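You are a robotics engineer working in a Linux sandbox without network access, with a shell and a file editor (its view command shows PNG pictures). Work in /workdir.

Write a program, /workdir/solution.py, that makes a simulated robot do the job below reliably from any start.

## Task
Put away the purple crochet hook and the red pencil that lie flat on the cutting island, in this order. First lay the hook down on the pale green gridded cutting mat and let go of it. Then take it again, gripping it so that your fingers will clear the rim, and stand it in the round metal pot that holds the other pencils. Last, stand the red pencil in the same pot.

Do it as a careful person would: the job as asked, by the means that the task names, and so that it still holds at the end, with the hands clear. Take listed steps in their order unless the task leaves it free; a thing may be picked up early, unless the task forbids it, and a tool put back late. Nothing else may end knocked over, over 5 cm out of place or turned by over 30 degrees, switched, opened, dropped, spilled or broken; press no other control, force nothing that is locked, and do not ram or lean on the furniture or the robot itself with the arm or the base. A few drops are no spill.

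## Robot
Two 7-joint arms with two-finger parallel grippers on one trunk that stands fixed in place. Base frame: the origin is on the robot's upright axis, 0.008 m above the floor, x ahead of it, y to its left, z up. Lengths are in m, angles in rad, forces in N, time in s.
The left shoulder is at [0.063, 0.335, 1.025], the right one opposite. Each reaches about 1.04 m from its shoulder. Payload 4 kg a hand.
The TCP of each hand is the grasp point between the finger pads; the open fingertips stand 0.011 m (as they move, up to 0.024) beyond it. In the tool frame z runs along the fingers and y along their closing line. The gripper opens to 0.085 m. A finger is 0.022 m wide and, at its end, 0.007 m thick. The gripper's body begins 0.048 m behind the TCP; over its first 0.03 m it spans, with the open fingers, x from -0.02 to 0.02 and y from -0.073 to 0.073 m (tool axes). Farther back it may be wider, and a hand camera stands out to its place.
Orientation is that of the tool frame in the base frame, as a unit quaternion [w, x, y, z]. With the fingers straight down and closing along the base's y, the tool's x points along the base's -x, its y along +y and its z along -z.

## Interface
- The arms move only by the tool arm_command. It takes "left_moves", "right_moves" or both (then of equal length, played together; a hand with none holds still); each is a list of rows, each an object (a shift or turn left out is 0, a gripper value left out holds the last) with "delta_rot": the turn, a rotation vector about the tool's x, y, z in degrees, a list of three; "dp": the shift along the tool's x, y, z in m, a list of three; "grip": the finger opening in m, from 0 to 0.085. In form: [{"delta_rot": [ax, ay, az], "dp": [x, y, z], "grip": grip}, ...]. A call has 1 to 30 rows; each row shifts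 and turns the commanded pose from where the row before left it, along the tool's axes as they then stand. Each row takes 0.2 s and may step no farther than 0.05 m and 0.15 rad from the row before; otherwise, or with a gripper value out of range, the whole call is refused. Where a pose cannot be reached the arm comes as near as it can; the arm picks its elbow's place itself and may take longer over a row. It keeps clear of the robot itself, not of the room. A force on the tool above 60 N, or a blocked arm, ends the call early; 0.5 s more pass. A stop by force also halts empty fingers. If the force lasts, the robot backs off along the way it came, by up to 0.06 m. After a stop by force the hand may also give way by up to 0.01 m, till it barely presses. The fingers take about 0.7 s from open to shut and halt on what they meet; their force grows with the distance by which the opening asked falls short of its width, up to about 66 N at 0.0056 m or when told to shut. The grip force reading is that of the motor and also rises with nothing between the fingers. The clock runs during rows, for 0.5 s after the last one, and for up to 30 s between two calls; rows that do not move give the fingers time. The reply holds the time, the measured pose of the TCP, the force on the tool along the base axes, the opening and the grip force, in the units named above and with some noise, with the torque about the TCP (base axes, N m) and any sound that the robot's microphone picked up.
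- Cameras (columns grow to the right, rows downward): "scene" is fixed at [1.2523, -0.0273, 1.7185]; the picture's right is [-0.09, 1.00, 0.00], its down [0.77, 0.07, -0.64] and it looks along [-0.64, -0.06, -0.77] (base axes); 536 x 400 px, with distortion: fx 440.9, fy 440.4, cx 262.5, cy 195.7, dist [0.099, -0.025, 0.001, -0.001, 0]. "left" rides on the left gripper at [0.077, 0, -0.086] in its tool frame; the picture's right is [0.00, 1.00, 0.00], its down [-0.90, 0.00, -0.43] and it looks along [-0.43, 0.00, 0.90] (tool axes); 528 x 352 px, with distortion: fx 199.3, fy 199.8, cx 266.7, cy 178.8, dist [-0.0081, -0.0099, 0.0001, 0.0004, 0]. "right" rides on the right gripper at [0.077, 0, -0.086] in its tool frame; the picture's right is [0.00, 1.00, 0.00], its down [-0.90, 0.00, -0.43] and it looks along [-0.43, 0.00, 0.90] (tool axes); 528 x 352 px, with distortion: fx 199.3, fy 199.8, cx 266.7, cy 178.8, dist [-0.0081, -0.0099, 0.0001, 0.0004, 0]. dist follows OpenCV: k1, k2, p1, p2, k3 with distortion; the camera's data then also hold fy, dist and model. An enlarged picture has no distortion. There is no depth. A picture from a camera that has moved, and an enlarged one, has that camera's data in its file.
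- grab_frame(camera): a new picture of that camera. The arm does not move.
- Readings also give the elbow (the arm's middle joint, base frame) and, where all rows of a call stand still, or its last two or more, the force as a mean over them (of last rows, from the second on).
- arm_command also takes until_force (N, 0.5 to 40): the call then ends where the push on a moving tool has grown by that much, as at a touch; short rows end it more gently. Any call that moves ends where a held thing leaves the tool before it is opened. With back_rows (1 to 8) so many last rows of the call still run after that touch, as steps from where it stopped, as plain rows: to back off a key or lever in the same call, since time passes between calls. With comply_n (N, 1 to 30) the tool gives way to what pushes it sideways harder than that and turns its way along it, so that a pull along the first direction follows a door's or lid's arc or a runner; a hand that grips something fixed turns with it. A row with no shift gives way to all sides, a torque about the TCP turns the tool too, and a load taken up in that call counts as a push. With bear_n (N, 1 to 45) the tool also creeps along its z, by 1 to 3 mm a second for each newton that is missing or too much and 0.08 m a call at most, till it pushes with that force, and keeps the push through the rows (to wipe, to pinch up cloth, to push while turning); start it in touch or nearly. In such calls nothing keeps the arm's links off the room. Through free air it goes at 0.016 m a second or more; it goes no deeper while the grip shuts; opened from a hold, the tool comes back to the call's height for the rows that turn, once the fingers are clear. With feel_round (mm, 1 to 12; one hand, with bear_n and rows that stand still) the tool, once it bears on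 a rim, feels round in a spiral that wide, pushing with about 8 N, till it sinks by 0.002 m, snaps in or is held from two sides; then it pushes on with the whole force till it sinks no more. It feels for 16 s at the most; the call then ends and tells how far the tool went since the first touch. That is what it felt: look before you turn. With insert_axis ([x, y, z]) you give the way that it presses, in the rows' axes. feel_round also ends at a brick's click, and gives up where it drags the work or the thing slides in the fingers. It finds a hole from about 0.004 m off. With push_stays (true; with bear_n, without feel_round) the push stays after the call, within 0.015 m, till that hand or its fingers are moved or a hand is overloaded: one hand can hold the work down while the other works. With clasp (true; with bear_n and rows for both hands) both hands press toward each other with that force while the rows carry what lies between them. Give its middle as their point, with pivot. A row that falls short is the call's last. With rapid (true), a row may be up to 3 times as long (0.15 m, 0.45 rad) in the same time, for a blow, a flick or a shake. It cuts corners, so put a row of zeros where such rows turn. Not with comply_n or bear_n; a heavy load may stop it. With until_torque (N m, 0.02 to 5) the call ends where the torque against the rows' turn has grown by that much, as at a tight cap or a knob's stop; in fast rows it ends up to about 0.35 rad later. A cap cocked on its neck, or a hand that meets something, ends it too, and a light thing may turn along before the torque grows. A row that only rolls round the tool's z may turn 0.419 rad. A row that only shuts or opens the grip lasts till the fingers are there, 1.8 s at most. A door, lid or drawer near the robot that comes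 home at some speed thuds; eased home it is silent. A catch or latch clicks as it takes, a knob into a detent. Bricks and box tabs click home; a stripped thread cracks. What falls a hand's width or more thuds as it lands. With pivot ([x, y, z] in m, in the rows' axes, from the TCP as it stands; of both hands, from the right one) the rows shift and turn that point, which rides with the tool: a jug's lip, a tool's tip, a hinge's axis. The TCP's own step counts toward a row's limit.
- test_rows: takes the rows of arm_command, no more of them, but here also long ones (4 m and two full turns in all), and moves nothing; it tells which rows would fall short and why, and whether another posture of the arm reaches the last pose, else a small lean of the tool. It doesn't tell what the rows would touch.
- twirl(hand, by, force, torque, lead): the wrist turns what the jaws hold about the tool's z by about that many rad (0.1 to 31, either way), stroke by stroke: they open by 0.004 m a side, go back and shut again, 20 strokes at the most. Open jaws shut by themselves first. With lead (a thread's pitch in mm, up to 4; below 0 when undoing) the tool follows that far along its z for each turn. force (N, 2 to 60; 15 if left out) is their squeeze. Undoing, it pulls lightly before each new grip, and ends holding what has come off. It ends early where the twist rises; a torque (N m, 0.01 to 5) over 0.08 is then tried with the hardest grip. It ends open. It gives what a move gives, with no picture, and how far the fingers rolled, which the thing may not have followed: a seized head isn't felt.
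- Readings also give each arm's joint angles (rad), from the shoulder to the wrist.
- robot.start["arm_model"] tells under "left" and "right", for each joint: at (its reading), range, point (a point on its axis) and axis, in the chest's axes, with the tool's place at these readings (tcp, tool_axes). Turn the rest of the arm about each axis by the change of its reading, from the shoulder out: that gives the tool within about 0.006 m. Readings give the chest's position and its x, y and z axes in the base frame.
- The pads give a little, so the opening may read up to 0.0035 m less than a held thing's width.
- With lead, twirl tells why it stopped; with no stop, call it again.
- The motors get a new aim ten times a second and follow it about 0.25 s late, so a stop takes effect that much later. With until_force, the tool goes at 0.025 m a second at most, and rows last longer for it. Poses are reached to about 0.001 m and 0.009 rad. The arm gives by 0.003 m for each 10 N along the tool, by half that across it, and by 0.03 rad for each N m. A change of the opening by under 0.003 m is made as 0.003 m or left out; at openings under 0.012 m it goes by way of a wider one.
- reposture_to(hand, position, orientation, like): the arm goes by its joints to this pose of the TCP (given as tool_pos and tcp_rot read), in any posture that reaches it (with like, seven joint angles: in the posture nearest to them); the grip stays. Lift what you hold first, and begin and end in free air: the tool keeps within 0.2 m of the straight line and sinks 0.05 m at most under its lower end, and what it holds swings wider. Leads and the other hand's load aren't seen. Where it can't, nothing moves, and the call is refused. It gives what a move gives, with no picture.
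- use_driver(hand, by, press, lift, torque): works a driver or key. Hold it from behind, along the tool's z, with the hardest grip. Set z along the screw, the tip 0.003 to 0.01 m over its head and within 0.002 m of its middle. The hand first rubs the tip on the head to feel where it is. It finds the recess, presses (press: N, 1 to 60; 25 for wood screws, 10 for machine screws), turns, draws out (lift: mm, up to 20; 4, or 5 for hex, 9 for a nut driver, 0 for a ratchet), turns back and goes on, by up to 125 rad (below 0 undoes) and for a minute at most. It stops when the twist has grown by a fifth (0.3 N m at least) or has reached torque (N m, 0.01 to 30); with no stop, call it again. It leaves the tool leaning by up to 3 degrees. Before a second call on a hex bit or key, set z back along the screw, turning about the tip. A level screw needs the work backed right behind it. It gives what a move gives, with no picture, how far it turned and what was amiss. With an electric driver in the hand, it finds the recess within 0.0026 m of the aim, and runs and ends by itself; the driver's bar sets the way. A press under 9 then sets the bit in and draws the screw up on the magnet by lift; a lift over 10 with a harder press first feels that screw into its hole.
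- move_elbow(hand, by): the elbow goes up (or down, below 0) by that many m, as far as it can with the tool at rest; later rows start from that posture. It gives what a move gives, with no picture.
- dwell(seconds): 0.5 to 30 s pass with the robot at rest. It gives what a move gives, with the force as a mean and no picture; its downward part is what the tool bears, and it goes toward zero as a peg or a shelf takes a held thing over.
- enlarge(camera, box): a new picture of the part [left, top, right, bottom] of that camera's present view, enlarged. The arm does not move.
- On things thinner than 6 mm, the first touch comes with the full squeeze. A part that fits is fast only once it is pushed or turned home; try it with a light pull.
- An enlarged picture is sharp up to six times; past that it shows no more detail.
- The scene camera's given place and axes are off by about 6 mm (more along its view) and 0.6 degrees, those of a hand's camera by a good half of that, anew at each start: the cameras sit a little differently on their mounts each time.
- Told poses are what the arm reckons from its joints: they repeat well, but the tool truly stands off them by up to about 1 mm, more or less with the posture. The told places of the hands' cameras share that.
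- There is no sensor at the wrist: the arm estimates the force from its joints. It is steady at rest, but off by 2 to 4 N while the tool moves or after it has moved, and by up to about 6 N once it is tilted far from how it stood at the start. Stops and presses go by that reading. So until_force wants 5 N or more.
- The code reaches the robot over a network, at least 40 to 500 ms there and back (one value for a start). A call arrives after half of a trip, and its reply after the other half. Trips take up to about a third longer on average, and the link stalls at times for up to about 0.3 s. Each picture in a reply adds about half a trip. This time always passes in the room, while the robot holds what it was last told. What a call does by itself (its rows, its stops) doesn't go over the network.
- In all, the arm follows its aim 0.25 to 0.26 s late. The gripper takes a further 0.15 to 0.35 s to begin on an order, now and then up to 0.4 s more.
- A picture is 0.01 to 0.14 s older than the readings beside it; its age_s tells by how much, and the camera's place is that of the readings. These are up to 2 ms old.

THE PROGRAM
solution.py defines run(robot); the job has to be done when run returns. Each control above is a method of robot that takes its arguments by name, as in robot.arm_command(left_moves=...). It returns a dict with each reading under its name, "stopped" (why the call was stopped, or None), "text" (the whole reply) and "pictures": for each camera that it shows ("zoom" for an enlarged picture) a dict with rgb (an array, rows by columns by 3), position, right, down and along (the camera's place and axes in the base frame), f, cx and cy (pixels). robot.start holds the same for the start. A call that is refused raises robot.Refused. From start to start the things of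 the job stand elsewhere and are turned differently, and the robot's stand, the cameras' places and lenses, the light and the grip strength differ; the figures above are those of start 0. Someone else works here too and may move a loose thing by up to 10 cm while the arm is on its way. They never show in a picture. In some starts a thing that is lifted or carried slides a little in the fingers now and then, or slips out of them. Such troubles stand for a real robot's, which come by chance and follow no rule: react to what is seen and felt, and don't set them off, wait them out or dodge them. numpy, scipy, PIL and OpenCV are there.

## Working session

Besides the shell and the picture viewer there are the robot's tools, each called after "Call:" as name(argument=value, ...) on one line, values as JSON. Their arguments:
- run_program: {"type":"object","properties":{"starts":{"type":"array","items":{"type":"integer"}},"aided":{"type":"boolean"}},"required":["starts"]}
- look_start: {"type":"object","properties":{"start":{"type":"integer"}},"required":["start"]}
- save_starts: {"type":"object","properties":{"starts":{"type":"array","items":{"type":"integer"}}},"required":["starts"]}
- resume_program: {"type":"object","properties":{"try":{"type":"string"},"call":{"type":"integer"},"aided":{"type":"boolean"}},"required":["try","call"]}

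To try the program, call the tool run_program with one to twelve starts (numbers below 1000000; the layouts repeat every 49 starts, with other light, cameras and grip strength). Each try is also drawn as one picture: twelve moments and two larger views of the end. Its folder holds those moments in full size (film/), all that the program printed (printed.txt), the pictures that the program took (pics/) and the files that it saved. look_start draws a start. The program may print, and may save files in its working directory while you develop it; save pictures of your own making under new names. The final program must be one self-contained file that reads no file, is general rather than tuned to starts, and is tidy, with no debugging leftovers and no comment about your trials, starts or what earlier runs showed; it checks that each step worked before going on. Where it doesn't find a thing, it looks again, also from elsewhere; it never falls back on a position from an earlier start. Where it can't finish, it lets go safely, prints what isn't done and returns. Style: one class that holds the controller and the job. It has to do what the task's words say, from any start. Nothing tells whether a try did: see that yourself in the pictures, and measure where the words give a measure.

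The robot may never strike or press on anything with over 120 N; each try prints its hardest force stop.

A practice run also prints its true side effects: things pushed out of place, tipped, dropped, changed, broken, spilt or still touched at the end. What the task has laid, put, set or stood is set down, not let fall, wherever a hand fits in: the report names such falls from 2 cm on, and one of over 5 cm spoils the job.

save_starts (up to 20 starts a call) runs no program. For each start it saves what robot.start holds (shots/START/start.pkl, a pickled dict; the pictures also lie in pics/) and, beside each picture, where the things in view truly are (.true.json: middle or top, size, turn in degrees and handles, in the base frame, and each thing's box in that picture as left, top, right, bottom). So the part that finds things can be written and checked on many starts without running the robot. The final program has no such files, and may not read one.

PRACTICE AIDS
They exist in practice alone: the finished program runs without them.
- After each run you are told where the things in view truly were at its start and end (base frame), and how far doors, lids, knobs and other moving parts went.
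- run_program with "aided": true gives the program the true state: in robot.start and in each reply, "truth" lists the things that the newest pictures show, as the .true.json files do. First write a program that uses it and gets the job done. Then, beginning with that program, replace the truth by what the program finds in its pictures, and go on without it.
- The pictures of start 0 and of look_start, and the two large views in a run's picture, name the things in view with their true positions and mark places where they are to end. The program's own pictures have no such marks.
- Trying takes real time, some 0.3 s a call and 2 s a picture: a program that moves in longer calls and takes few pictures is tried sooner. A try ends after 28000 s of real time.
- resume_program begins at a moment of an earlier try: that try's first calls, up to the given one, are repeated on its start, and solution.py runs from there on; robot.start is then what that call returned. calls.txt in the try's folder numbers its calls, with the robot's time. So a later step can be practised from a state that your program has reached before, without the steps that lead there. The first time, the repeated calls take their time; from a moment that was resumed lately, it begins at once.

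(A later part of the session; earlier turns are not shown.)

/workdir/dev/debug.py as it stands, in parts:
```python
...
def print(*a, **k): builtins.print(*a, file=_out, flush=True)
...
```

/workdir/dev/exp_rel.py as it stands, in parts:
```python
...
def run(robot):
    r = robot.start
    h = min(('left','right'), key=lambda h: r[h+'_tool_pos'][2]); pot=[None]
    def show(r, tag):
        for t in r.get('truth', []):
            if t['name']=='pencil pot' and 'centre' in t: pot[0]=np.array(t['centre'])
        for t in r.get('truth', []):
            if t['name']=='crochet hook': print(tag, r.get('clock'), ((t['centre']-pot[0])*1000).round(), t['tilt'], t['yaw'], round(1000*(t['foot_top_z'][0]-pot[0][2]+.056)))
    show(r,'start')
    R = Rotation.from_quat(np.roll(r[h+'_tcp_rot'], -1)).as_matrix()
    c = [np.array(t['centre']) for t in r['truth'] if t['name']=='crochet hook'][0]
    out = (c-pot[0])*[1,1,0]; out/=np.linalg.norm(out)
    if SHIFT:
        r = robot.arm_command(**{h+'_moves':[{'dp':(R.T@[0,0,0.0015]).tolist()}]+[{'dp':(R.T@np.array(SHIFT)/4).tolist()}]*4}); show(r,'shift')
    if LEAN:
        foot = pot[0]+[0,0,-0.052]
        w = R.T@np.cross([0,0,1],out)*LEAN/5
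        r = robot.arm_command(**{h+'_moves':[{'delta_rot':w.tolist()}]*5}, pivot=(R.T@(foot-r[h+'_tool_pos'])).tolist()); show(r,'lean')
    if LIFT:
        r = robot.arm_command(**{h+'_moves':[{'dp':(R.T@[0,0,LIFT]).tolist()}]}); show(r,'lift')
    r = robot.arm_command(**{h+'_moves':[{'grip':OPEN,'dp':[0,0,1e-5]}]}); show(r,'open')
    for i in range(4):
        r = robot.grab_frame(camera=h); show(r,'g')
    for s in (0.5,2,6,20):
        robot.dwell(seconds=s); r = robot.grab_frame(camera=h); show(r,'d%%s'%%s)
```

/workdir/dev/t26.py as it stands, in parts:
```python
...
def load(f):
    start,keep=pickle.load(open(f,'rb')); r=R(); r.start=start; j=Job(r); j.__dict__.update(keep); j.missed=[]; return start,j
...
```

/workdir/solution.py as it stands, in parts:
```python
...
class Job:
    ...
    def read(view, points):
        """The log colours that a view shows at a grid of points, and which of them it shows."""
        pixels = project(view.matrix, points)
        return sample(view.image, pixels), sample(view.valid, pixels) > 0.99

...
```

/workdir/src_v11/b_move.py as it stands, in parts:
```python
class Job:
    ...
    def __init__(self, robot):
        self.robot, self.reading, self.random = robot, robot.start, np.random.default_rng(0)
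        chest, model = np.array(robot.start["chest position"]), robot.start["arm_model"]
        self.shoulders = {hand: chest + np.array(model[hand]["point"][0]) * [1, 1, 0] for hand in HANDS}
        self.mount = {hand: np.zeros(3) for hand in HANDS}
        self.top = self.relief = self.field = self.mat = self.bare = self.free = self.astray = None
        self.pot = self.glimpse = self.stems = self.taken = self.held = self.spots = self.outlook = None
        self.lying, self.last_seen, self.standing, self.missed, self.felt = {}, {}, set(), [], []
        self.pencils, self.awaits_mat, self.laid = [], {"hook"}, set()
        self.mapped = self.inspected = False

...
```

```bash
cd /workdir && cat > dev/matpics.py <<'E'
import glob,json,sys,cv2,numpy as np
tiles=[]
for d in sys.argv[1:]:
    low=[f for f in sorted(glob.glob(d+'/pics/*_zoom.json')) if json.load(open(f))['position'][2]<1.17]
    pick=None
    for f in low[1:]:
        im=cv2.imread(f[:-4]+'png'); l=np.log(im.astype(float)+8)
        green=((l[...,1]-l[...,0]>0.12)&(im[...,1]>90)).mean()
        if green>0.2: pick=(f,im); break
    f,im=pick or (low[1],cv2.imread(low[1][:-4]+'png'))
    s=min(180/im.shape[1],330/im.shape[0]); im=cv2.resize(im,None,fx=s,fy=s,interpolation=cv2.INTER_AREA)
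    t=np.zeros((350,182,3),np.uint8); t[20:20+im.shape[0],:im.shape[1]]=im[:330]
    cv2.putText(t,d.split('start')[1]+' '+f.split('/')[-1][:3],(2,14),0,0.5,(255,255,255)); tiles.append(t)
while len(tiles)%7: tiles.append(0*tiles[0])
cv2.imwrite('view/matpics.png',np.vstack([np.hstack(tiles[i:i+7]) for i in range(0,len(tiles),7)]))
E
python3 -c "
import json; print(json.load(open('runs/047_start40/pics/086_zoom.json')))"; python3 dev/matpics.py runs/046_* runs/047_*
```

```text
{'position': [0.643, -0.3546, 1.1043], 'right': [0.9721, 0.2345, -0.0029], 'down': [0.2337, -0.9674, 0.0969], 'along': [0.02, -0.0948, -0.9953], 'f': 230.6, 'cx': 263.7, 'cy': 173.2, 'age_s': 0.036}
```

View /workdir/view/matpics.png

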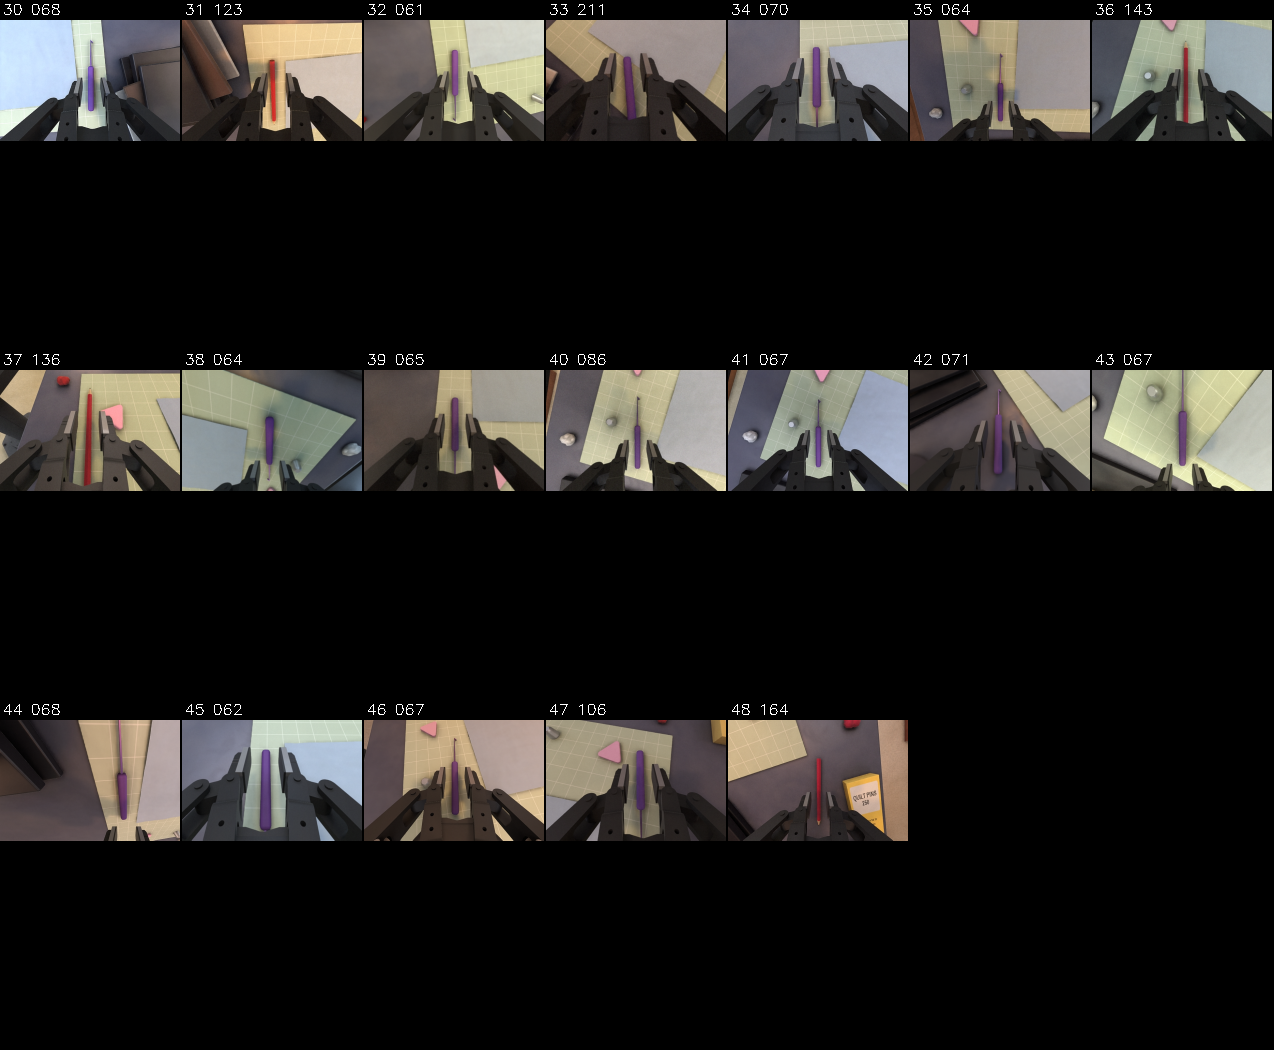

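```bash
cd /workdir && cat > dev/matpics2.py <<'E'
import glob,json,sys,cv2,numpy as np
rows=[]
for d in sys.argv[1:]:
    low=[f for f in sorted(glob.glob(d+'/pics/*_zoom.json')) if json.load(open(f))['position'][2]<1.17][:5]
    row=[]
    for f in low:
        t=cv2.resize(cv2.imread(f[:-4]+'png'),(225,150),interpolation=cv2.INTER_AREA)
        cv2.putText(t,d.split('start')[1]+' '+f.split('/')[-1][:3],(2,14),0,0.5,(0,0,255),2); row.append(t)
    rows.append(np.hstack(row))
cv2.imwrite('view/matpics2.png',np.vstack(rows))
E
python3 dev/matpics2.py runs/046_start{31,33,36,37} runs/047_start{42,47,48}
```

```text
(no output)
```

View /workdir/view/matpics2.png

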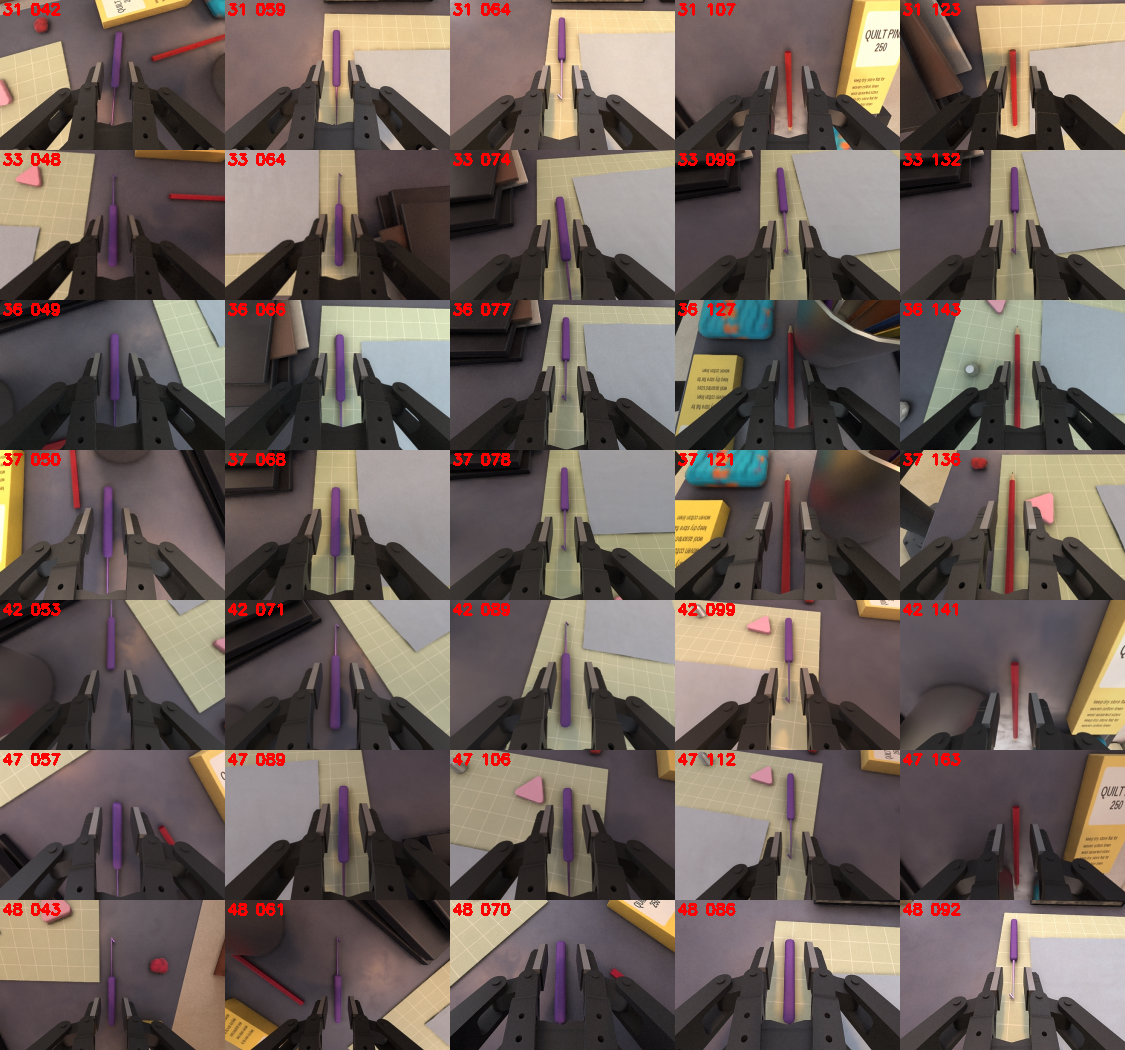

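Call:
run_program(starts=[204,208,216,217,219,220,221,222,225,365,256,210])

```text
start 204: the program ran to its end; ended at 311 s after 172 calls; force stops 0; side effects: none; picture: runs/048_start204/film.png
truly, at the start (base frame, m): crochet hook middle [0.686, 0.008, 0.93], turned -33.0 degrees; cutting mat top [0.904, 0.083, 0.927], turned -85.0 degrees; pencil middle [0.537, -0.079, 0.929], turned -83.0 degrees; pencil middle [0.466, -0.065, 1.015], turned -85.0 degrees; pattern portfolio middle [0.529, 0.289, 0.969], turned -82.0 degrees; pattern portfolio middle [0.529, 0.28, 0.961], turned -70.0 degrees; pencil middle [0.434, -0.023, 1.012], turned -85.0 degrees; pattern portfolio middle [0.526, 0.281, 0.95], turned -81.0 degrees; pencil middle [0.487, -0.062, 1.011], turned -85.0 degrees; pencil middle [0.487, 0.008, 1.02], turned -84.0 degrees; pencil middle [0.451, 0.003, 1.009], turned -85.0 degrees; pattern portfolio middle [0.533, 0.272, 0.931], turned -78.0 degrees; pattern portfolio middle [0.537, 0.288, 0.94], turned -70.0 degrees; pencil middle [0.51, -0.016, 1.016], turned -85.0 degrees; pencil pot middle [0.472, -0.028, 0.985], turned -85.0 degrees; thread catcher middle [0.364, -0.161, 0.796], turned -85.0 degrees
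truly, at the end (base frame, m): crochet hook middle [0.448, -0.047, 1.0], turned -49.0 degrees; cutting mat top [0.904, 0.083, 0.927], turned -85.0 degrees; pencil pot top [0.472, -0.028, 0.929], turned -85.0 degrees; pencil middle [0.503, -0.04, 1.007], turned -149.0 degrees; pattern portfolio middle [0.529, 0.289, 0.969], turned -82.0 degrees; pattern portfolio middle [0.529, 0.28, 0.961], turned -70.0 degrees; pattern portfolio middle [0.526, 0.281, 0.95], turned -81.0 degrees; pattern portfolio middle [0.537, 0.288, 0.94], turned -70.0 degrees; pattern portfolio middle [0.533, 0.272, 0.931], turned -78.0 degrees
truly, parts that move: near island drawer slides from 0 (shut) to 312 (open) mm: 0 at the start, 0 to 0 on the way, 0 at the end
the hook is not where it was expected
the pencil has turned in the fingers

start 208: the program ran to its end; ended at 313 s after 145 calls; force stops 0; side effects: none; picture: runs/048_start208/film.png
truly, at the start (base frame, m): crochet hook middle [0.718, -0.071, 0.931], turned 11.0 degrees; cutting mat top [0.92, -0.007, 0.928], turned -94.0 degrees; pencil middle [0.532, -0.109, 0.93], turned -92.0 degrees; pencil middle [0.46, -0.015, 1.009], turned -94.0 degrees; pencil middle [0.439, -0.038, 1.013], turned -94.0 degrees; pencil middle [0.464, -0.084, 1.016], turned -94.0 degrees; pencil middle [0.497, -0.015, 1.021], turned -94.0 degrees; pencil middle [0.485, -0.084, 1.012], turned -94.0 degrees; pencil middle [0.515, -0.043, 1.017], turned -94.0 degrees; pencil pot middle [0.476, -0.049, 0.986], turned -94.0 degrees; thread catcher middle [0.349, -0.163, 0.797], turned -94.0 degrees; pattern portfolio middle [0.582, 0.256, 0.97], turned -91.0 degrees; pattern portfolio middle [0.581, 0.247, 0.962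], turned -79.0 degrees; pattern portfolio middle [0.578, 0.248, 0.951], turned -90.0 degrees; pattern portfolio middle [0.583, 0.238, 0.932], turned -87.0 degrees; pattern portfolio middle [0.59, 0.253, 0.941], turned -79.0 degrees
truly, at the end (base frame, m): crochet hook middle [0.445, -0.061, 1.002], turned -60.0 degrees; cutting mat top [0.92, -0.007, 0.928], turned -94.0 degrees; pencil pot top [0.476, -0.049, 0.93], turned -94.0 degrees; pencil middle [0.505, -0.067, 1.009], turned -160.0 degrees; pattern portfolio middle [0.582, 0.256, 0.97], turned -91.0 degrees; pattern portfolio middle [0.581, 0.247, 0.962], turned -79.0 degrees; pattern portfolio middle [0.578, 0.248, 0.951], turned -90.0 degrees; pencil middle [0.464, -0.084, 1.016], turned -94.0 degrees; pattern portfolio middle [0.59, 0.253, 0.941], turned -79.0 degrees
truly, parts that move: near island drawer slides from 0 (shut) to 312 (open) mm: 0 at the start, 0 to 0 on the way, 0 at the end

start 216: the program ran to its end; ended at 407 s after 187 calls; force stops 0; side effects: none; picture: runs/048_start216/film.png
truly, at the start (base frame, m): crochet hook middle [0.575, -0.056, 0.944], turned 101.0 degrees; cutting mat top [0.771, -0.252, 0.941], turned -179.0 degrees; pencil pot top [0.691, 0.186, 0.942], turned -179.0 degrees; pencil middle [0.637, 0.125, 0.942], turned -178.0 degrees; thread tangle middle [0.533, -0.117, 0.946], turned -116.0 degrees; pin box middle [0.534, 0.063, 0.951], turned 1.0 degrees; pencil middle [0.656, 0.195, 1.029], turned -179.0 degrees; pencil middle [0.657, 0.174, 1.025], turned -180.0 degrees; thread catcher middle [0.567, 0.303, 0.809], turned -179.0 degrees; thread tangle middle [0.544, -0.377, 0.946], turned -114.0 degrees; marking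 chalk middle [0.63, -0.197, 0.945], turned -159.0 degrees; thimble middle [0.617, -0.316, 0.952], turned -179.0 degrees; pencil middle [0.699, 0.224, 1.026], turned -179.0 degrees; pencil middle [0.701, 0.148, 1.03], turned -179.0 degrees; pencil pot middle [0.691, 0.186, 0.998], turned -179.0 degrees; pencil middle [0.727, 0.168, 1.034], turned -179.0 degrees
truly, at the end (base frame, m): crochet hook middle [0.674, 0.211, 1.014], turned -141.0 degrees; cutting mat top [0.771, -0.252, 0.941], turned -179.0 degrees; pencil pot top [0.691, 0.186, 0.942], turned -179.0 degrees; pencil middle [0.678, 0.156, 1.021], turned 149.0 degrees; thread tangle middle [0.544, -0.377, 0.946], turned -114.0 degrees; thimble middle [0.617, -0.316, 0.952], turned -179.0 degrees
truly, parts that move: near island drawer slides from 0 (shut) to 312 (open) mm: 0 at the start, 0 to 0 on the way, 0 at the end
stopped in row 4 (left hand): the held thing left the tool; the commanded pose is now the measured one
the hook has turned in the fingers

start 217: the program ran to its end; ended at 341 s after 161 calls; force stops 0; side effects: none; picture: runs/048_start217/film.png
truly, at the start (base frame, m): crochet hook middle [0.646, -0.008, 0.937], turned -143.0 degrees; cutting mat top [0.879, 0.084, 0.934], turned -85.0 degrees; pencil middle [0.513, -0.078, 0.936], turned -83.0 degrees; pencil middle [0.441, -0.063, 1.022], turned -85.0 degrees; pencil middle [0.463, -0.06, 1.018], turned -85.0 degrees; pencil middle [0.409, -0.022, 1.019], turned -85.0 degrees; pencil middle [0.485, -0.015, 1.023], turned -85.0 degrees; pencil middle [0.463, 0.009, 1.027], turned -84.0 degrees; pencil pot middle [0.448, -0.027, 0.992], turned -85.0 degrees; pencil middle [0.427, 0.004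, 1.016], turned -85.0 degrees; pin box middle [0.583, -0.175, 0.944], turned -85.0 degrees; thread catcher middle [0.34, -0.159, 0.803], turned -85.0 degrees; pattern portfolio middle [0.504, 0.29, 0.976], turned -82.0 degrees; pattern portfolio middle [0.505, 0.282, 0.968], turned -70.0 degrees; pattern portfolio middle [0.502, 0.283, 0.957], turned -81.0 degrees; pattern portfolio middle [0.508, 0.273, 0.938], turned -78.0 degrees
truly, at the end (base frame, m): crochet hook middle [0.44, -0.028, 0.997], turned -11.0 degrees; cutting mat top [0.879, 0.084, 0.934], turned -85.0 degrees; pencil pot top [0.447, -0.027, 0.936], turned -84.0 degrees; pencil middle [0.481, -0.038, 1.015], turned -149.0 degrees; pattern portfolio middle [0.504, 0.29, 0.976], turned -82.0 degrees; pattern portfolio middle [0.505, 0.282, 0.968], turned -70.0 degrees; pattern portfolio middle [0.502, 0.283, 0.957], turned -81.0 degrees; pattern portfolio middle [0.513, 0.289, 0.947], turned -70.0 degrees; pattern portfolio middle [0.508, 0.273, 0.938], turned -78.0 degrees; pencil middle [0.441, -0.064, 1.022], turned -85.0 degrees
truly, parts that move: near island drawer slides from 0 (shut) to 312 (open) mm: 0 at the start, 0 to 0 on the way, 0 at the end
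the hook is not where it was expected

start 219: the program ran to its end; ended at 361 s after 153 calls; force stops 0; side effects: none; picture: runs/048_start219/film.png
truly, at the start (base frame, m): crochet hook middle [0.643, 0.034, 0.94], turned 86.0 degrees; cutting mat top [0.771, -0.226, 0.937], turned -177.0 degrees; pencil middle [0.626, 0.147, 0.938], turned -176.0 degrees; pin box middle [0.525, 0.082, 0.965], turned 3.0 degrees; pencil middle [0.645, 0.196, 1.021], turned -178.0 degrees; pencil middle [0.643, 0.218, 1.025], turned -177.0 degrees; pencil middle [0.69, 0.172, 1.026], turned -177.0 degrees; thread catcher middle [0.552, 0.323, 0.806], turned -177.0 degrees; pencil middle [0.686, 0.248, 1.022], turned -177.0 degrees; pencil pot middle [0.679, 0.21, 0.995], turned -177.0 degrees; pencil middle [0.715, 0.193, 1.03], turned -177.0 degrees; pencil middle [0.712, 0.229, 1.018], turned -177.0 degrees; thread tangle middle [0.529, -0.098, 0.942], turned -115.0 degrees; marking chalk middle [0.629, -0.175, 0.942], turned -157.0 degrees; thread tangle middle [0.547, -0.358, 0.942], turned -113.0 degrees; thimble middle [0.619, -0.294, 0.948], turned -177.0 degrees
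truly, at the end (base frame, m): crochet hook middle [0.661, 0.235, 1.01], turned -141.0 degrees; cutting mat top [0.771, -0.226, 0.937], turned -177.0 degrees; pencil pot top [0.679, 0.21, 0.939], turned -177.0 degrees; pencil middle [0.67, 0.177, 1.017], turned 130.0 degrees; thread tangle middle [0.547, -0.358, 0.942], turned -113.0 degrees; pencil middle [0.643, 0.218, 1.025], turned -177.0 degrees
truly, parts that move: near island drawer slides from 0 (shut) to 312 (open) mm: 0 at the start, 0 to 0 on the way, 0 at the end

start 220: the program ran to its end; ended at 341 s after 177 calls; force stops 0; side effects: none; picture: runs/048_start220/film.png
truly, at the start (base frame, m): crochet hook middle [0.701, -0.095, 0.932], turned 79.0 degrees; cutting mat top [0.768, -0.285, 0.93], turned 178.0 degrees; pencil middle [0.655, 0.099, 0.931], turned 179.0 degrees; pin box middle [0.549, 0.043, 0.939], turned 178.0 degrees; pencil middle [0.678, 0.169, 1.017], turned 178.0 degrees; pencil middle [0.678, 0.147, 1.014], turned 177.0 degrees; thread catcher middle [0.596, 0.281, 0.798], turned 178.0 degrees; pencil middle [0.723, 0.195, 1.015], turned 178.0 degrees; thread tangle middle [0.538, -0.137, 0.934], turned -120.0 degrees; pencil middle [0.72, 0.119, 1.019], turned 178.0 degrees; pencil pot middle [0.713, 0.157, 0.987], turned 178.0 degrees; pencil middle [0.747, 0.174, 1.011], turned 178.0 degrees; pencil middle [0.747, 0.138, 1.022], turned 178.0 degrees; marking chalk middle [0.63, -0.222, 0.934], turned -162.0 degrees; thread tangle middle [0.534, -0.397, 0.934], turned -118.0 degrees; thimble middle [0.611, -0.339, 0.941], turned 178.0 degrees
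truly, at the end (base frame, m): crochet hook middle [0.694, 0.133, 1.002], turned -40.0 degrees; cutting mat top [0.768, -0.285, 0.93], turned 178.0 degrees; pencil pot top [0.713, 0.157, 0.931], turned 178.0 degrees; pencil middle [0.703, 0.192, 1.01], turned 50.0 degrees; thread tangle middle [0.534, -0.397, 0.934], turned -118.0 degrees; thimble middle [0.611, -0.339, 0.941], turned 178.0 degrees
truly, parts that move: near island drawer slides from 0 (shut) to 312 (open) mm: 0 at the start, 0 to 0 on the way, 0 at the end
stopped in row 4 (right hand): the held thing left the tool; the commanded pose is now the measured one

start 221: the program ran to its end; ended at 415 s after 224 calls; force stops 0; side effects: none; picture: runs/048_start221/film.png
truly, at the start (base frame, m): crochet hook middle [0.609, 0.065, 0.93], turned -59.0 degrees; cutting mat top [0.882, 0.107, 0.927], turned -89.0 degrees; pencil middle [0.504, -0.025, 0.928], turned -88.0 degrees; pencil middle [0.461, 0.065, 1.02], turned -89.0 degrees; pencil middle [0.433, -0.006, 1.014], turned -89.0 degrees; pencil middle [0.425, 0.062, 1.008], turned -89.0 degrees; pencil middle [0.455, -0.005, 1.011], turned -90.0 degrees; pencil middle [0.405, 0.037, 1.012], turned -89.0 degrees; pencil middle [0.481, 0.039, 1.016], turned -89.0 degrees; pin box middle [0.565, -0.128, 0.937], turned -89.0 degrees; pencil pot middle [0.443, 0.03, 0.984], turned -89.0 degrees; pattern portfolio middle [0.524, 0.342, 0.968], turned -86.0 degrees; pattern portfolio middle [0.524, 0.333, 0.96], turned -74.0 degrees; pattern portfolio middle [0.521, 0.334, 0.949], turned -85.0 degrees; thread catcher middle [0.325, -0.094, 0.795], turned -89.0 degrees; pattern portfolio middle [0.526, 0.324, 0.93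], turned -82.0 degrees
truly, at the end (base frame, m): crochet hook middle [0.415, 0.015, 1.0], turned -60.0 degrees; cutting mat top [0.882, 0.107, 0.927], turned -89.0 degrees; pencil pot top [0.443, 0.03, 0.928], turned -89.0 degrees; pencil middle [0.476, 0.016, 1.007], turned -63.0 degrees; pattern portfolio middle [0.524, 0.342, 0.968], turned -86.0 degrees; pattern portfolio middle [0.524, 0.333, 0.96], turned -74.0 degrees; pattern portfolio middle [0.521, 0.334, 0.949], turned -85.0 degrees; pattern portfolio middle [0.532, 0.34, 0.939], turned -74.0 degrees; pattern portfolio middle [0.526, 0.324, 0.93], turned -82.0 degrees
the hook is not where it was expected
stopped in row 11 (right hand): the held thing left the tool; the commanded pose is now the measured one

start 222: the program ran to its end; ended at 297 s after 152 calls; force stops 0; side effects: none; picture: runs/048_start222/film.png
truly, at the start (base frame, m): crochet hook middle [0.708, -0.01, 0.929], turned 122.0 degrees; cutting mat top [0.804, -0.241, 0.926], turned -177.0 degrees; pencil pot top [0.715, 0.195, 0.927], turned -177.0 degrees; pencil middle [0.661, 0.132, 0.927], turned -176.0 degrees; thread tangle middle [0.563, -0.112, 0.931], turned -115.0 degrees; thread tangle middle [0.58, -0.372, 0.931], turned -113.0 degrees; pin box middle [0.56, 0.068, 0.953], turned 3.0 degrees; marking chalk middle [0.662, -0.19, 0.93], turned -157.0 degrees; thimble middle [0.652, -0.308, 0.937], turned -177.0 degrees; pencil middle [0.679, 0.203, 1.014], turned -178.0 degrees; pencil middle [0.681, 0.182, 1.01], turned -178.0 degrees; thread catcher middle [0.588, 0.309, 0.794], turned -177.0 degrees; pencil middle [0.725, 0.157, 1.015], turned -177.0 degrees; pencil middle [0.721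, 0.233, 1.011], turned -177.0 degrees; pencil pot middle [0.715, 0.195, 0.983], turned -177.0 degrees; pencil middle [0.75, 0.178, 1.019], turned -177.0 degrees
truly, at the end (base frame, m): crochet hook middle [0.699, 0.169, 0.999], turned -30.0 degrees; cutting mat top [0.804, -0.241, 0.926], turned -177.0 degrees; pencil pot top [0.715, 0.195, 0.927], turned -177.0 degrees; pencil middle [0.696, 0.224, 1.006], turned 45.0 degrees; thread tangle middle [0.58, -0.372, 0.931], turned -113.0 degrees
truly, parts that move: near island drawer slides from 0 (shut) to 312 (open) mm: 0 at the start, 0 to 0 on the way, 0 at the end

start 225: the program ran to its end; ended at 377 s after 177 calls; force stops 0; side effects: none; picture: runs/048_start225/film.png
truly, at the start (base frame, m): crochet hook middle [0.661, 0.018, 0.93], turned 84.0 degrees; cutting mat top [0.76, -0.201, 0.927], turned -179.0 degrees; pencil pot top [0.681, 0.238, 0.928], turned -179.0 degrees; pencil middle [0.626, 0.176, 0.928], turned -177.0 degrees; pin box middle [0.523, 0.114, 0.937], turned 1.0 degrees; pencil middle [0.646, 0.225, 1.011], turned -180.0 degrees; pencil middle [0.645, 0.247, 1.014], turned -179.0 degrees; pencil middle [0.69, 0.2, 1.016], turned -179.0 degrees; thread catcher middle [0.557, 0.355, 0.795], turned -179.0 degrees; pencil pot middle [0.681, 0.238, 0.984], turned -179.0 degrees; pencil middle [0.688, 0.276, 1.012], turned -179.0 degrees; pencil middle [0.716, 0.22, 1.02], turned -179.0 degrees; pencil middle [0.713, 0.256, 1.008], turned -179.0 degrees; thread tangle middle [0.522, -0.066, 0.932], turned -116.0 degrees; marking chalk middle [0.62, -0.146, 0.931], turned -159.0 degrees; thread tangle middle [0.533, -0.326, 0.932], turned -114.0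 degrees
truly, at the end (base frame, m): crochet hook middle [0.659, 0.218, 1.0], turned -42.0 degrees; cutting mat top [0.76, -0.201, 0.927], turned -179.0 degrees; pencil pot top [0.677, 0.243, 0.928], turned -177.0 degrees; pencil middle [0.665, 0.274, 1.006], turned -98.0 degrees; thread tangle middle [0.533, -0.326, 0.932], turned -114.0 degrees; pencil middle [0.64, 0.25, 1.014], turned -178.0 degrees
truly, parts that move: near island drawer slides from 0 (shut) to 312 (open) mm: 0 at the start, 0 to 0 on the way, 0 at the end
stopped in row 29 (left hand): the held thing left the tool; the commanded pose is now the measured one
the pencil has turned in the fingers

start 365: the program ran to its end; ended at 353 s after 193 calls; force stops 0; side effects: none; picture: runs/048_start365/film.png
truly, at the start (base frame, m): crochet hook middle [0.865, -0.082, 0.93], turned -116.0 degrees; cutting mat top [0.896, 0.218, 0.927], turned 132.0 degrees; pencil middle [0.787, -0.216, 0.928], turned -47.0 degrees; pattern portfolio middle [0.562, 0.074, 0.968], turned -46.0 degrees; pattern portfolio middle [0.567, 0.067, 0.96], turned -34.0 degrees; pattern portfolio middle [0.565, 0.066, 0.949], turned -44.0 degrees; pattern portfolio middle [0.57, 0.078, 0.939], turned -33.0 degrees; pattern portfolio middle [0.575, 0.062, 0.93], turned -41.0 degrees; pencil middle [0.669, -0.202, 1.008], turned -48.0 degrees; pencil middle [0.671, -0.234, 1.012], turned -48.0 degrees; pencil middle [0.696, -0.177, 1.02], turned -48.0 degrees; thimble middle [0.747, 0.292, 0.938], turned 132.0 degrees; pencil middle [0.728, -0.183, 1.016], turned -48.0 degrees; pencil pot middle [0.705, -0.215, 0.984], turned -48.0 degrees; pencil middle [0.721, -0.248, 1.015], turned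 -48.0 degrees; pencil middle [0.737, -0.233, 1.011], turned -49.0 degrees
truly, at the end (base frame, m): crochet hook middle [0.693, -0.246, 1.001], turned -12.0 degrees; cutting mat top [0.896, 0.218, 0.927], turned 132.0 degrees; pencil pot top [0.705, -0.215, 0.928], turned -48.0 degrees; pencil middle [0.707, -0.234, 1.0], turned 76.0 degrees
truly, parts that move: near island drawer slides from 0 (shut) to 312 (open) mm: 0 at the start, 0 to 0 on the way, 0 at the end

start 256: the program ran to its end; ended at 354 s after 199 calls; force stops 0; side effects: none; picture: runs/048_start256/film.png
truly, at the start (base frame, m): crochet hook middle [0.72, -0.149, 0.932], turned 4.0 degrees; cutting mat top [0.927, 0.028, 0.929], turned -88.0 degrees; pencil middle [0.544, -0.121, 0.93], turned -91.0 degrees; pencil middle [0.47, -0.027, 1.01], turned -93.0 degrees; pencil middle [0.449, -0.051, 1.014], turned -93.0 degrees; pencil middle [0.507, -0.028, 1.022], turned -93.0 degrees; pencil middle [0.475, -0.097, 1.016], turned -93.0 degrees; pencil middle [0.496, -0.097, 1.013], turned -94.0 degrees; pencil middle [0.525, -0.055, 1.018], turned -93.0 degrees; pencil pot middle [0.486, -0.062, 0.986], turned -93.0 degrees; thread catcher middle [0.361, -0.177, 0.797], turned -93.0 degrees; pin box middle [0.599, -0.227, 0.956], turned 87.0 degrees; pattern portfolio middle [0.587, 0.236, 0.962], turned -78.0 degrees; pattern portfolio middle [0.588, 0.245, 0.97], turned -90.0 degrees; pattern portfolio middle [0.584, 0.237, 0.951], turned -89.0 degrees; pattern portfolio middle [0.589, 0.227, 0.932], turned -86.0 degrees
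truly, at the end (base frame, m): crochet hook middle [0.461, -0.079, 1.002], turned -52.0 degrees; cutting mat top [0.927, 0.028, 0.929], turned -88.0 degrees; pencil pot top [0.486, -0.062, 0.93], turned -93.0 degrees; pencil middle [0.513, -0.082, 1.009], turned -129.0 degrees; pattern portfolio middle [0.588, 0.245, 0.97], turned -90.0 degrees; pencil middle [0.475, -0.097, 1.016], turned -93.0 degrees; pattern portfolio middle [0.587, 0.236, 0.962], turned -78.0 degrees; pattern portfolio middle [0.584, 0.237, 0.951], turned -89.0 degrees; pencil middle [0.496, -0.097, 1.013], turned -94.0 degrees; thread catcher middle [0.361, -0.177, 0.797], turned -93.0 degrees
truly, parts that move: near island drawer slides from 0 (shut) to 312 (open) mm: 0 at the start, 0 to 0 on the way, 0 at the end
stopped in row 1 (left hand): the held thing left the tool; the commanded pose is now the measured one
the pencil has turned in the fingers

start 210: the program ran to its end; ended at 336 s after 169 calls; force stops 0; side effects: none; picture: runs/048_start210/film.png
truly, at the start (base frame, m): crochet hook middle [0.713, 0.079, 0.942], turned -86.0 degrees; cutting mat top [0.779, -0.208, 0.939], turned -176.0 degrees; pencil middle [0.629, 0.163, 0.941], turned -176.0 degrees; pin box middle [0.529, 0.096, 0.949], turned -176.0 degrees; pencil middle [0.669, 0.226, 1.032], turned 9.0 degrees; thread catcher middle [0.551, 0.338, 0.808], turned -176.0 degrees; pencil middle [0.676, 0.191, 1.02], turned 9.0 degrees; thread tangle middle [0.536, -0.084, 0.944], turned -114.0 degrees; pencil middle [0.692, 0.25, 1.028], turned 9.0 degrees; pencil middle [0.704, 0.175, 1.024], turned 9.0 degrees; pencil pot middle [0.706, 0.213, 0.997], turned 9.0 degrees;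 pencil middle [0.743, 0.209, 1.027], turned 9.0 degrees; marking chalk middle [0.637, -0.159, 0.944], turned -156.0 degrees; thread tangle middle [0.558, -0.343, 0.944], turned -112.0 degrees; thimble middle [0.629, -0.278, 0.95], turned -176.0 degrees
truly, at the end (base frame, m): crochet hook middle [0.729, 0.195, 1.012], turned -124.0 degrees; cutting mat top [0.779, -0.208, 0.939], turned -176.0 degrees; pencil pot top [0.706, 0.213, 0.941], turned 9.0 degrees; pencil middle [0.725, 0.242, 1.02], turned 10.0 degrees; thread tangle middle [0.558, -0.343, 0.944], turned -112.0 degrees; thread catcher middle [0.551, 0.338, 0.808], turned -176.0 degrees
truly, parts that move: near island drawer slides from 0 (shut) to 312 (open) mm: 0 at the start, 0 to 0 on the way, 0 at the end
the pencil is not where it was expected
```

```bash
cd /workdir && cmp solution.py final_v2.py && echo same; python3 - <<'E'
import glob,json,cv2,numpy as np
rows=[]
for d in ('runs/048_start217','runs/048_start365'):
    fs=sorted(glob.glob(d+'/pics/*_zoom.png'))
    print(d,[f.split('/')[-1][:3] for f in fs])
    pick=[fs[-12],fs[-11],fs[-4],fs[-2]]
    row=[]
    for f in pick:
        t=cv2.resize(cv2.imread(f),(360,240),interpolation=cv2.INTER_AREA)
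        cv2.putText(t,d.split('start')[1]+' '+f.split('/')[-1][:3],(2,14),0,0.5,(0,255,255),1); row.append(t)
    rows.append(np.hstack(row))
cv2.imwrite('view/lean.png',np.vstack(rows))
E
```

```text
same
runs/048_start217 ['004', '005', '007', '008', '011', '012', '014', '015', '018', '019', '021', '022', '023', '030', '032', '034', '038', '048', '056', '058', '060', '064', '073', '090', '099', '112', '113', '121', '128', '130', '132', '134', '139', '154', '157', '170', '171', '178', '183', '185', '187', '189']
runs/048_start365 ['004', '005', '007', '008', '010', '011', '014', '015', '017', '018', '020', '021', '022', '031', '033', '035', '039', '050', '067', '073', '091', '099', '112', '113', '122', '127', '131', '134', '136', '141', '158', '167', '184', '191', '203', '204', '211', '215', '217', '220', '222']
```

View /workdir/view/lean.png

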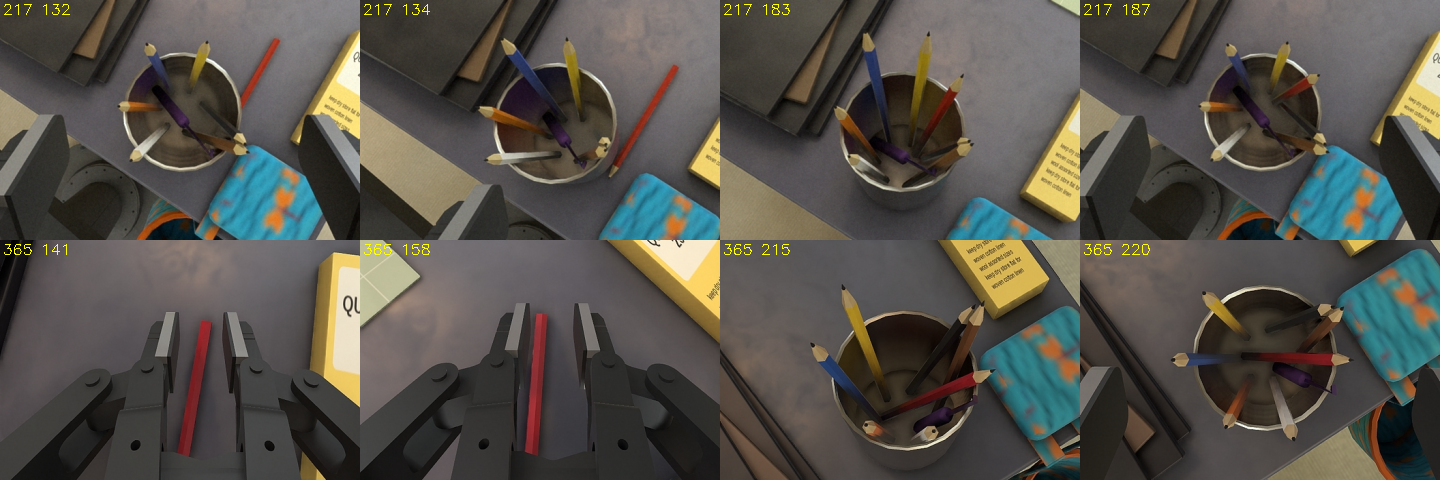

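```bash
cd /workdir && sed -n 85,104p runs/048_start217/calls.txt | tr '\n' ';'; echo; sed -n 170,184p runs/048_start365/calls.txt | tr '\n' ';'
cat > dev/exp_show.py <<'E'
import numpy as np
from scipy.spatial.transform import Rotation
def run(robot):
    r = robot.start
    h = min(('left','right'), key=lambda h: r[h+'_tool_pos'][2]); pot=[None]
    def show(r, tag):
        for t in r.get('truth', []):
            if t['name']=='pencil pot' and 'centre' in t: pot[0]=np.array(t['centre'])
        out=[]
        for t in r.get('truth', []):
            if t['name']=='crochet hook' and pot[0] is not None: out.append((((t['centre']-pot[0])*1000).round().tolist(), t['tilt'], t['yaw'], [round(1000*(z-pot[0][2]+.056)) for z in t['foot_top_z']]))
        print(tag, r.get('clock'), pot[0], out, r.get(h+'_tool_pos'), r.get(h+'_contact_force'), r.get(h+'_grip_width'))
    show(r,'start'); show(robot.grab_frame(camera=h),'g')
    print(Rotation.from_quat(np.roll(r[h+'_tcp_rot'], -1)).as_matrix().round(2).tolist())
    if r[h+'_grip_width']<0.009:
        show(robot.arm_command(**{h+'_moves':[{'grip':r[h+'_grip_width']+0.008}]}),'open')
    for s in (0.5,2,6):
        robot.dwell(seconds=s); show(robot.grab_frame(camera=h),'d%s'%s)
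E
cp dev/exp_show.py solution.py
```

```text
85 175.0 s arm_command;86 176.0 s test_rows;87 182.8 s arm_command;88 187.8 s arm_command;89 188.8 s arm_command;90 189.1 s test_rows;91 189.4 s enlarge;92 189.9 s enlarge;93 196.8 s arm_command;94 200.5 s arm_command;95 202.5 s arm_command;96 203.9 s arm_command;97 210.3 s arm_command;98 210.7 s enlarge;99 211.3 s test_rows;100 218.1 s arm_command;101 219.7 s arm_command;102 220.8 s arm_command;103 222.8 s arm_command;104 223.1 s enlarge;
170 314.9 s arm_command;171 315.0 s test_rows;172 315.0 s enlarge;173 315.1 s enlarge;174 321.7 s arm_command;175 324.6 s arm_command;176 327.3 s arm_command;177 328.5 s arm_command;178 334.6 s arm_command;179 334.6 s enlarge;180 334.9 s test_rows;181 341.4 s arm_command;182 343.1 s arm_command;183 343.2 s enlarge;184 344.3 s arm_command;
```

Call:
resume_program(try="048_start217", call=95, aided=true)

```text
start 217: the program ran to its end; ended at 217 s after 8 calls; force stops 0; side effects: hook is still touched; picture: runs/049_start217/film.png
truly, at the start (base frame, m): crochet hook middle [0.646, -0.008, 0.937], turned -143.0 degrees; cutting mat top [0.879, 0.084, 0.934], turned -85.0 degrees; pencil middle [0.513, -0.078, 0.936], turned -83.0 degrees; pencil middle [0.441, -0.063, 1.022], turned -85.0 degrees; pencil middle [0.463, -0.06, 1.018], turned -85.0 degrees; pencil middle [0.409, -0.022, 1.019], turned -85.0 degrees; pencil middle [0.485, -0.015, 1.023], turned -85.0 degrees; pencil middle [0.463, 0.009, 1.027], turned -84.0 degrees; pencil pot middle [0.448, -0.027, 0.992], turned -85.0 degrees; pencil middle [0.427, 0.004, 1.016], turned -85.0 degrees; pin box middle [0.583, -0.175, 0.944], turned -85.0 degrees; thread catcher middle [0.34, -0.159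, 0.803], turned -85.0 degrees; pattern portfolio middle [0.504, 0.29, 0.976], turned -82.0 degrees; pattern portfolio middle [0.505, 0.282, 0.968], turned -70.0 degrees; pattern portfolio middle [0.502, 0.283, 0.957], turned -81.0 degrees; pattern portfolio middle [0.508, 0.273, 0.938], turned -78.0 degrees
truly, at the end (base frame, m): crochet hook middle [0.423, -0.048, 1.008], turned -28.0 degrees; cutting mat top [0.879, 0.084, 0.934], turned -85.0 degrees; pencil middle [0.513, -0.078, 0.936], turned -83.0 degrees; pencil middle [0.441, -0.064, 1.022], turned -85.0 degrees; pencil middle [0.409, -0.022, 1.019], turned -85.0 degrees; pencil middle [0.462, -0.061, 1.018], turned -85.0 degrees; pencil middle [0.427, 0.004, 1.015], turned -84.0 degrees; pencil middle [0.462, 0.009, 1.027], turned -84.0 degrees; pencil middle [0.485, -0.015, 1.023], turned -84.0 degrees; pencil pot middle [0.447, -0.028, 0.992], turned -84.0 degrees; thread catcher middle [0.34, -0.159, 0.803], turned -85.0 degrees; pin box middle [0.583, -0.175, 0.944], turned -85.0 degrees; pattern portfolio middle [0.504, 0.29, 0.976], turned -82.0 degrees; pattern portfolio middle [0.505, 0.282, 0.968], turned -70.0 degrees; pattern portfolio middle [0.502, 0.283, 0.957], turned -81.0 degrees; pattern portfolio middle [0.508, 0.273, 0.938], turned -78.0 degrees
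truly, parts that move: near island drawer slides from 0 (shut) to 312 (open) mm: 0 at the start, 0 to 0 on the way, 0 at the end
start 202.5 [ 0.447 -0.028  0.992] [([-24.0, -15.0, 20.0], 100, -21.0, [3, 149])] [0.403, -0.0672, 1.0824] [0.4, -0.1, -1.3] 0.0059
g None [ 0.447 -0.028  0.992] [([-24.0, -15.0, 20.0], 100, -21.0, [3, 149])] None None None
[[-0.18, -0.92, 0.33], [-0.74, 0.35, 0.57], [-0.64, -0.14, -0.75]]
open 204.4 [ 0.447 -0.028  0.992] [([-24.0, -20.0, 16.0], 104, -24.0, [0, 145])] [0.4032, -0.0672, 1.0826] [0.4, -0.7, -1.2] 0.014
d0.5 None [ 0.447 -0.028  0.992] [([-24.0, -20.0, 16.0], 104, -24.0, [0, 145])] None None None
d2 None [ 0.447 -0.028  0.992] [([-24.0, -20.0, 16.0], 104, -25.0, [0, 145])] None None None
d6 None [ 0.447 -0.028  0.992] [([-24.0, -20.0, 16.0], 104, -28.0, [0, 144])] None None None
```

```bash
cd /workdir && cp final_v2.py solution.py
```

```text
(no output)
```

```bash
cd /workdir && python3 - <<'E'
s=open('dev/exp_show.py').read()
s=s[:s.index("    for s in (0.5,2,6)")]+'''    R = Rotation.from_quat(np.roll(r[h+'_tcp_rot'], -1)).as_matrix()
    for p in (50,60): print(p, (R@-np.array([np.cos(np.radians(p)),0,np.sin(np.radians(p))])).round(3))
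    ax=-np.array([np.cos(np.radians(60)),0,np.sin(np.radians(60))])
    for i in range(12):
        show(robot.arm_command(**{h+'_moves':[{'dp':(0.003*ax).tolist()}]}),'up%d'%(3*i+3))
    for s in (2,6,20):
        robot.dwell(seconds=s); show(robot.grab_frame(camera=h),'d%s'%s)
'''
open('solution.py','w').write(s)
E
```

```text
(no output)
```

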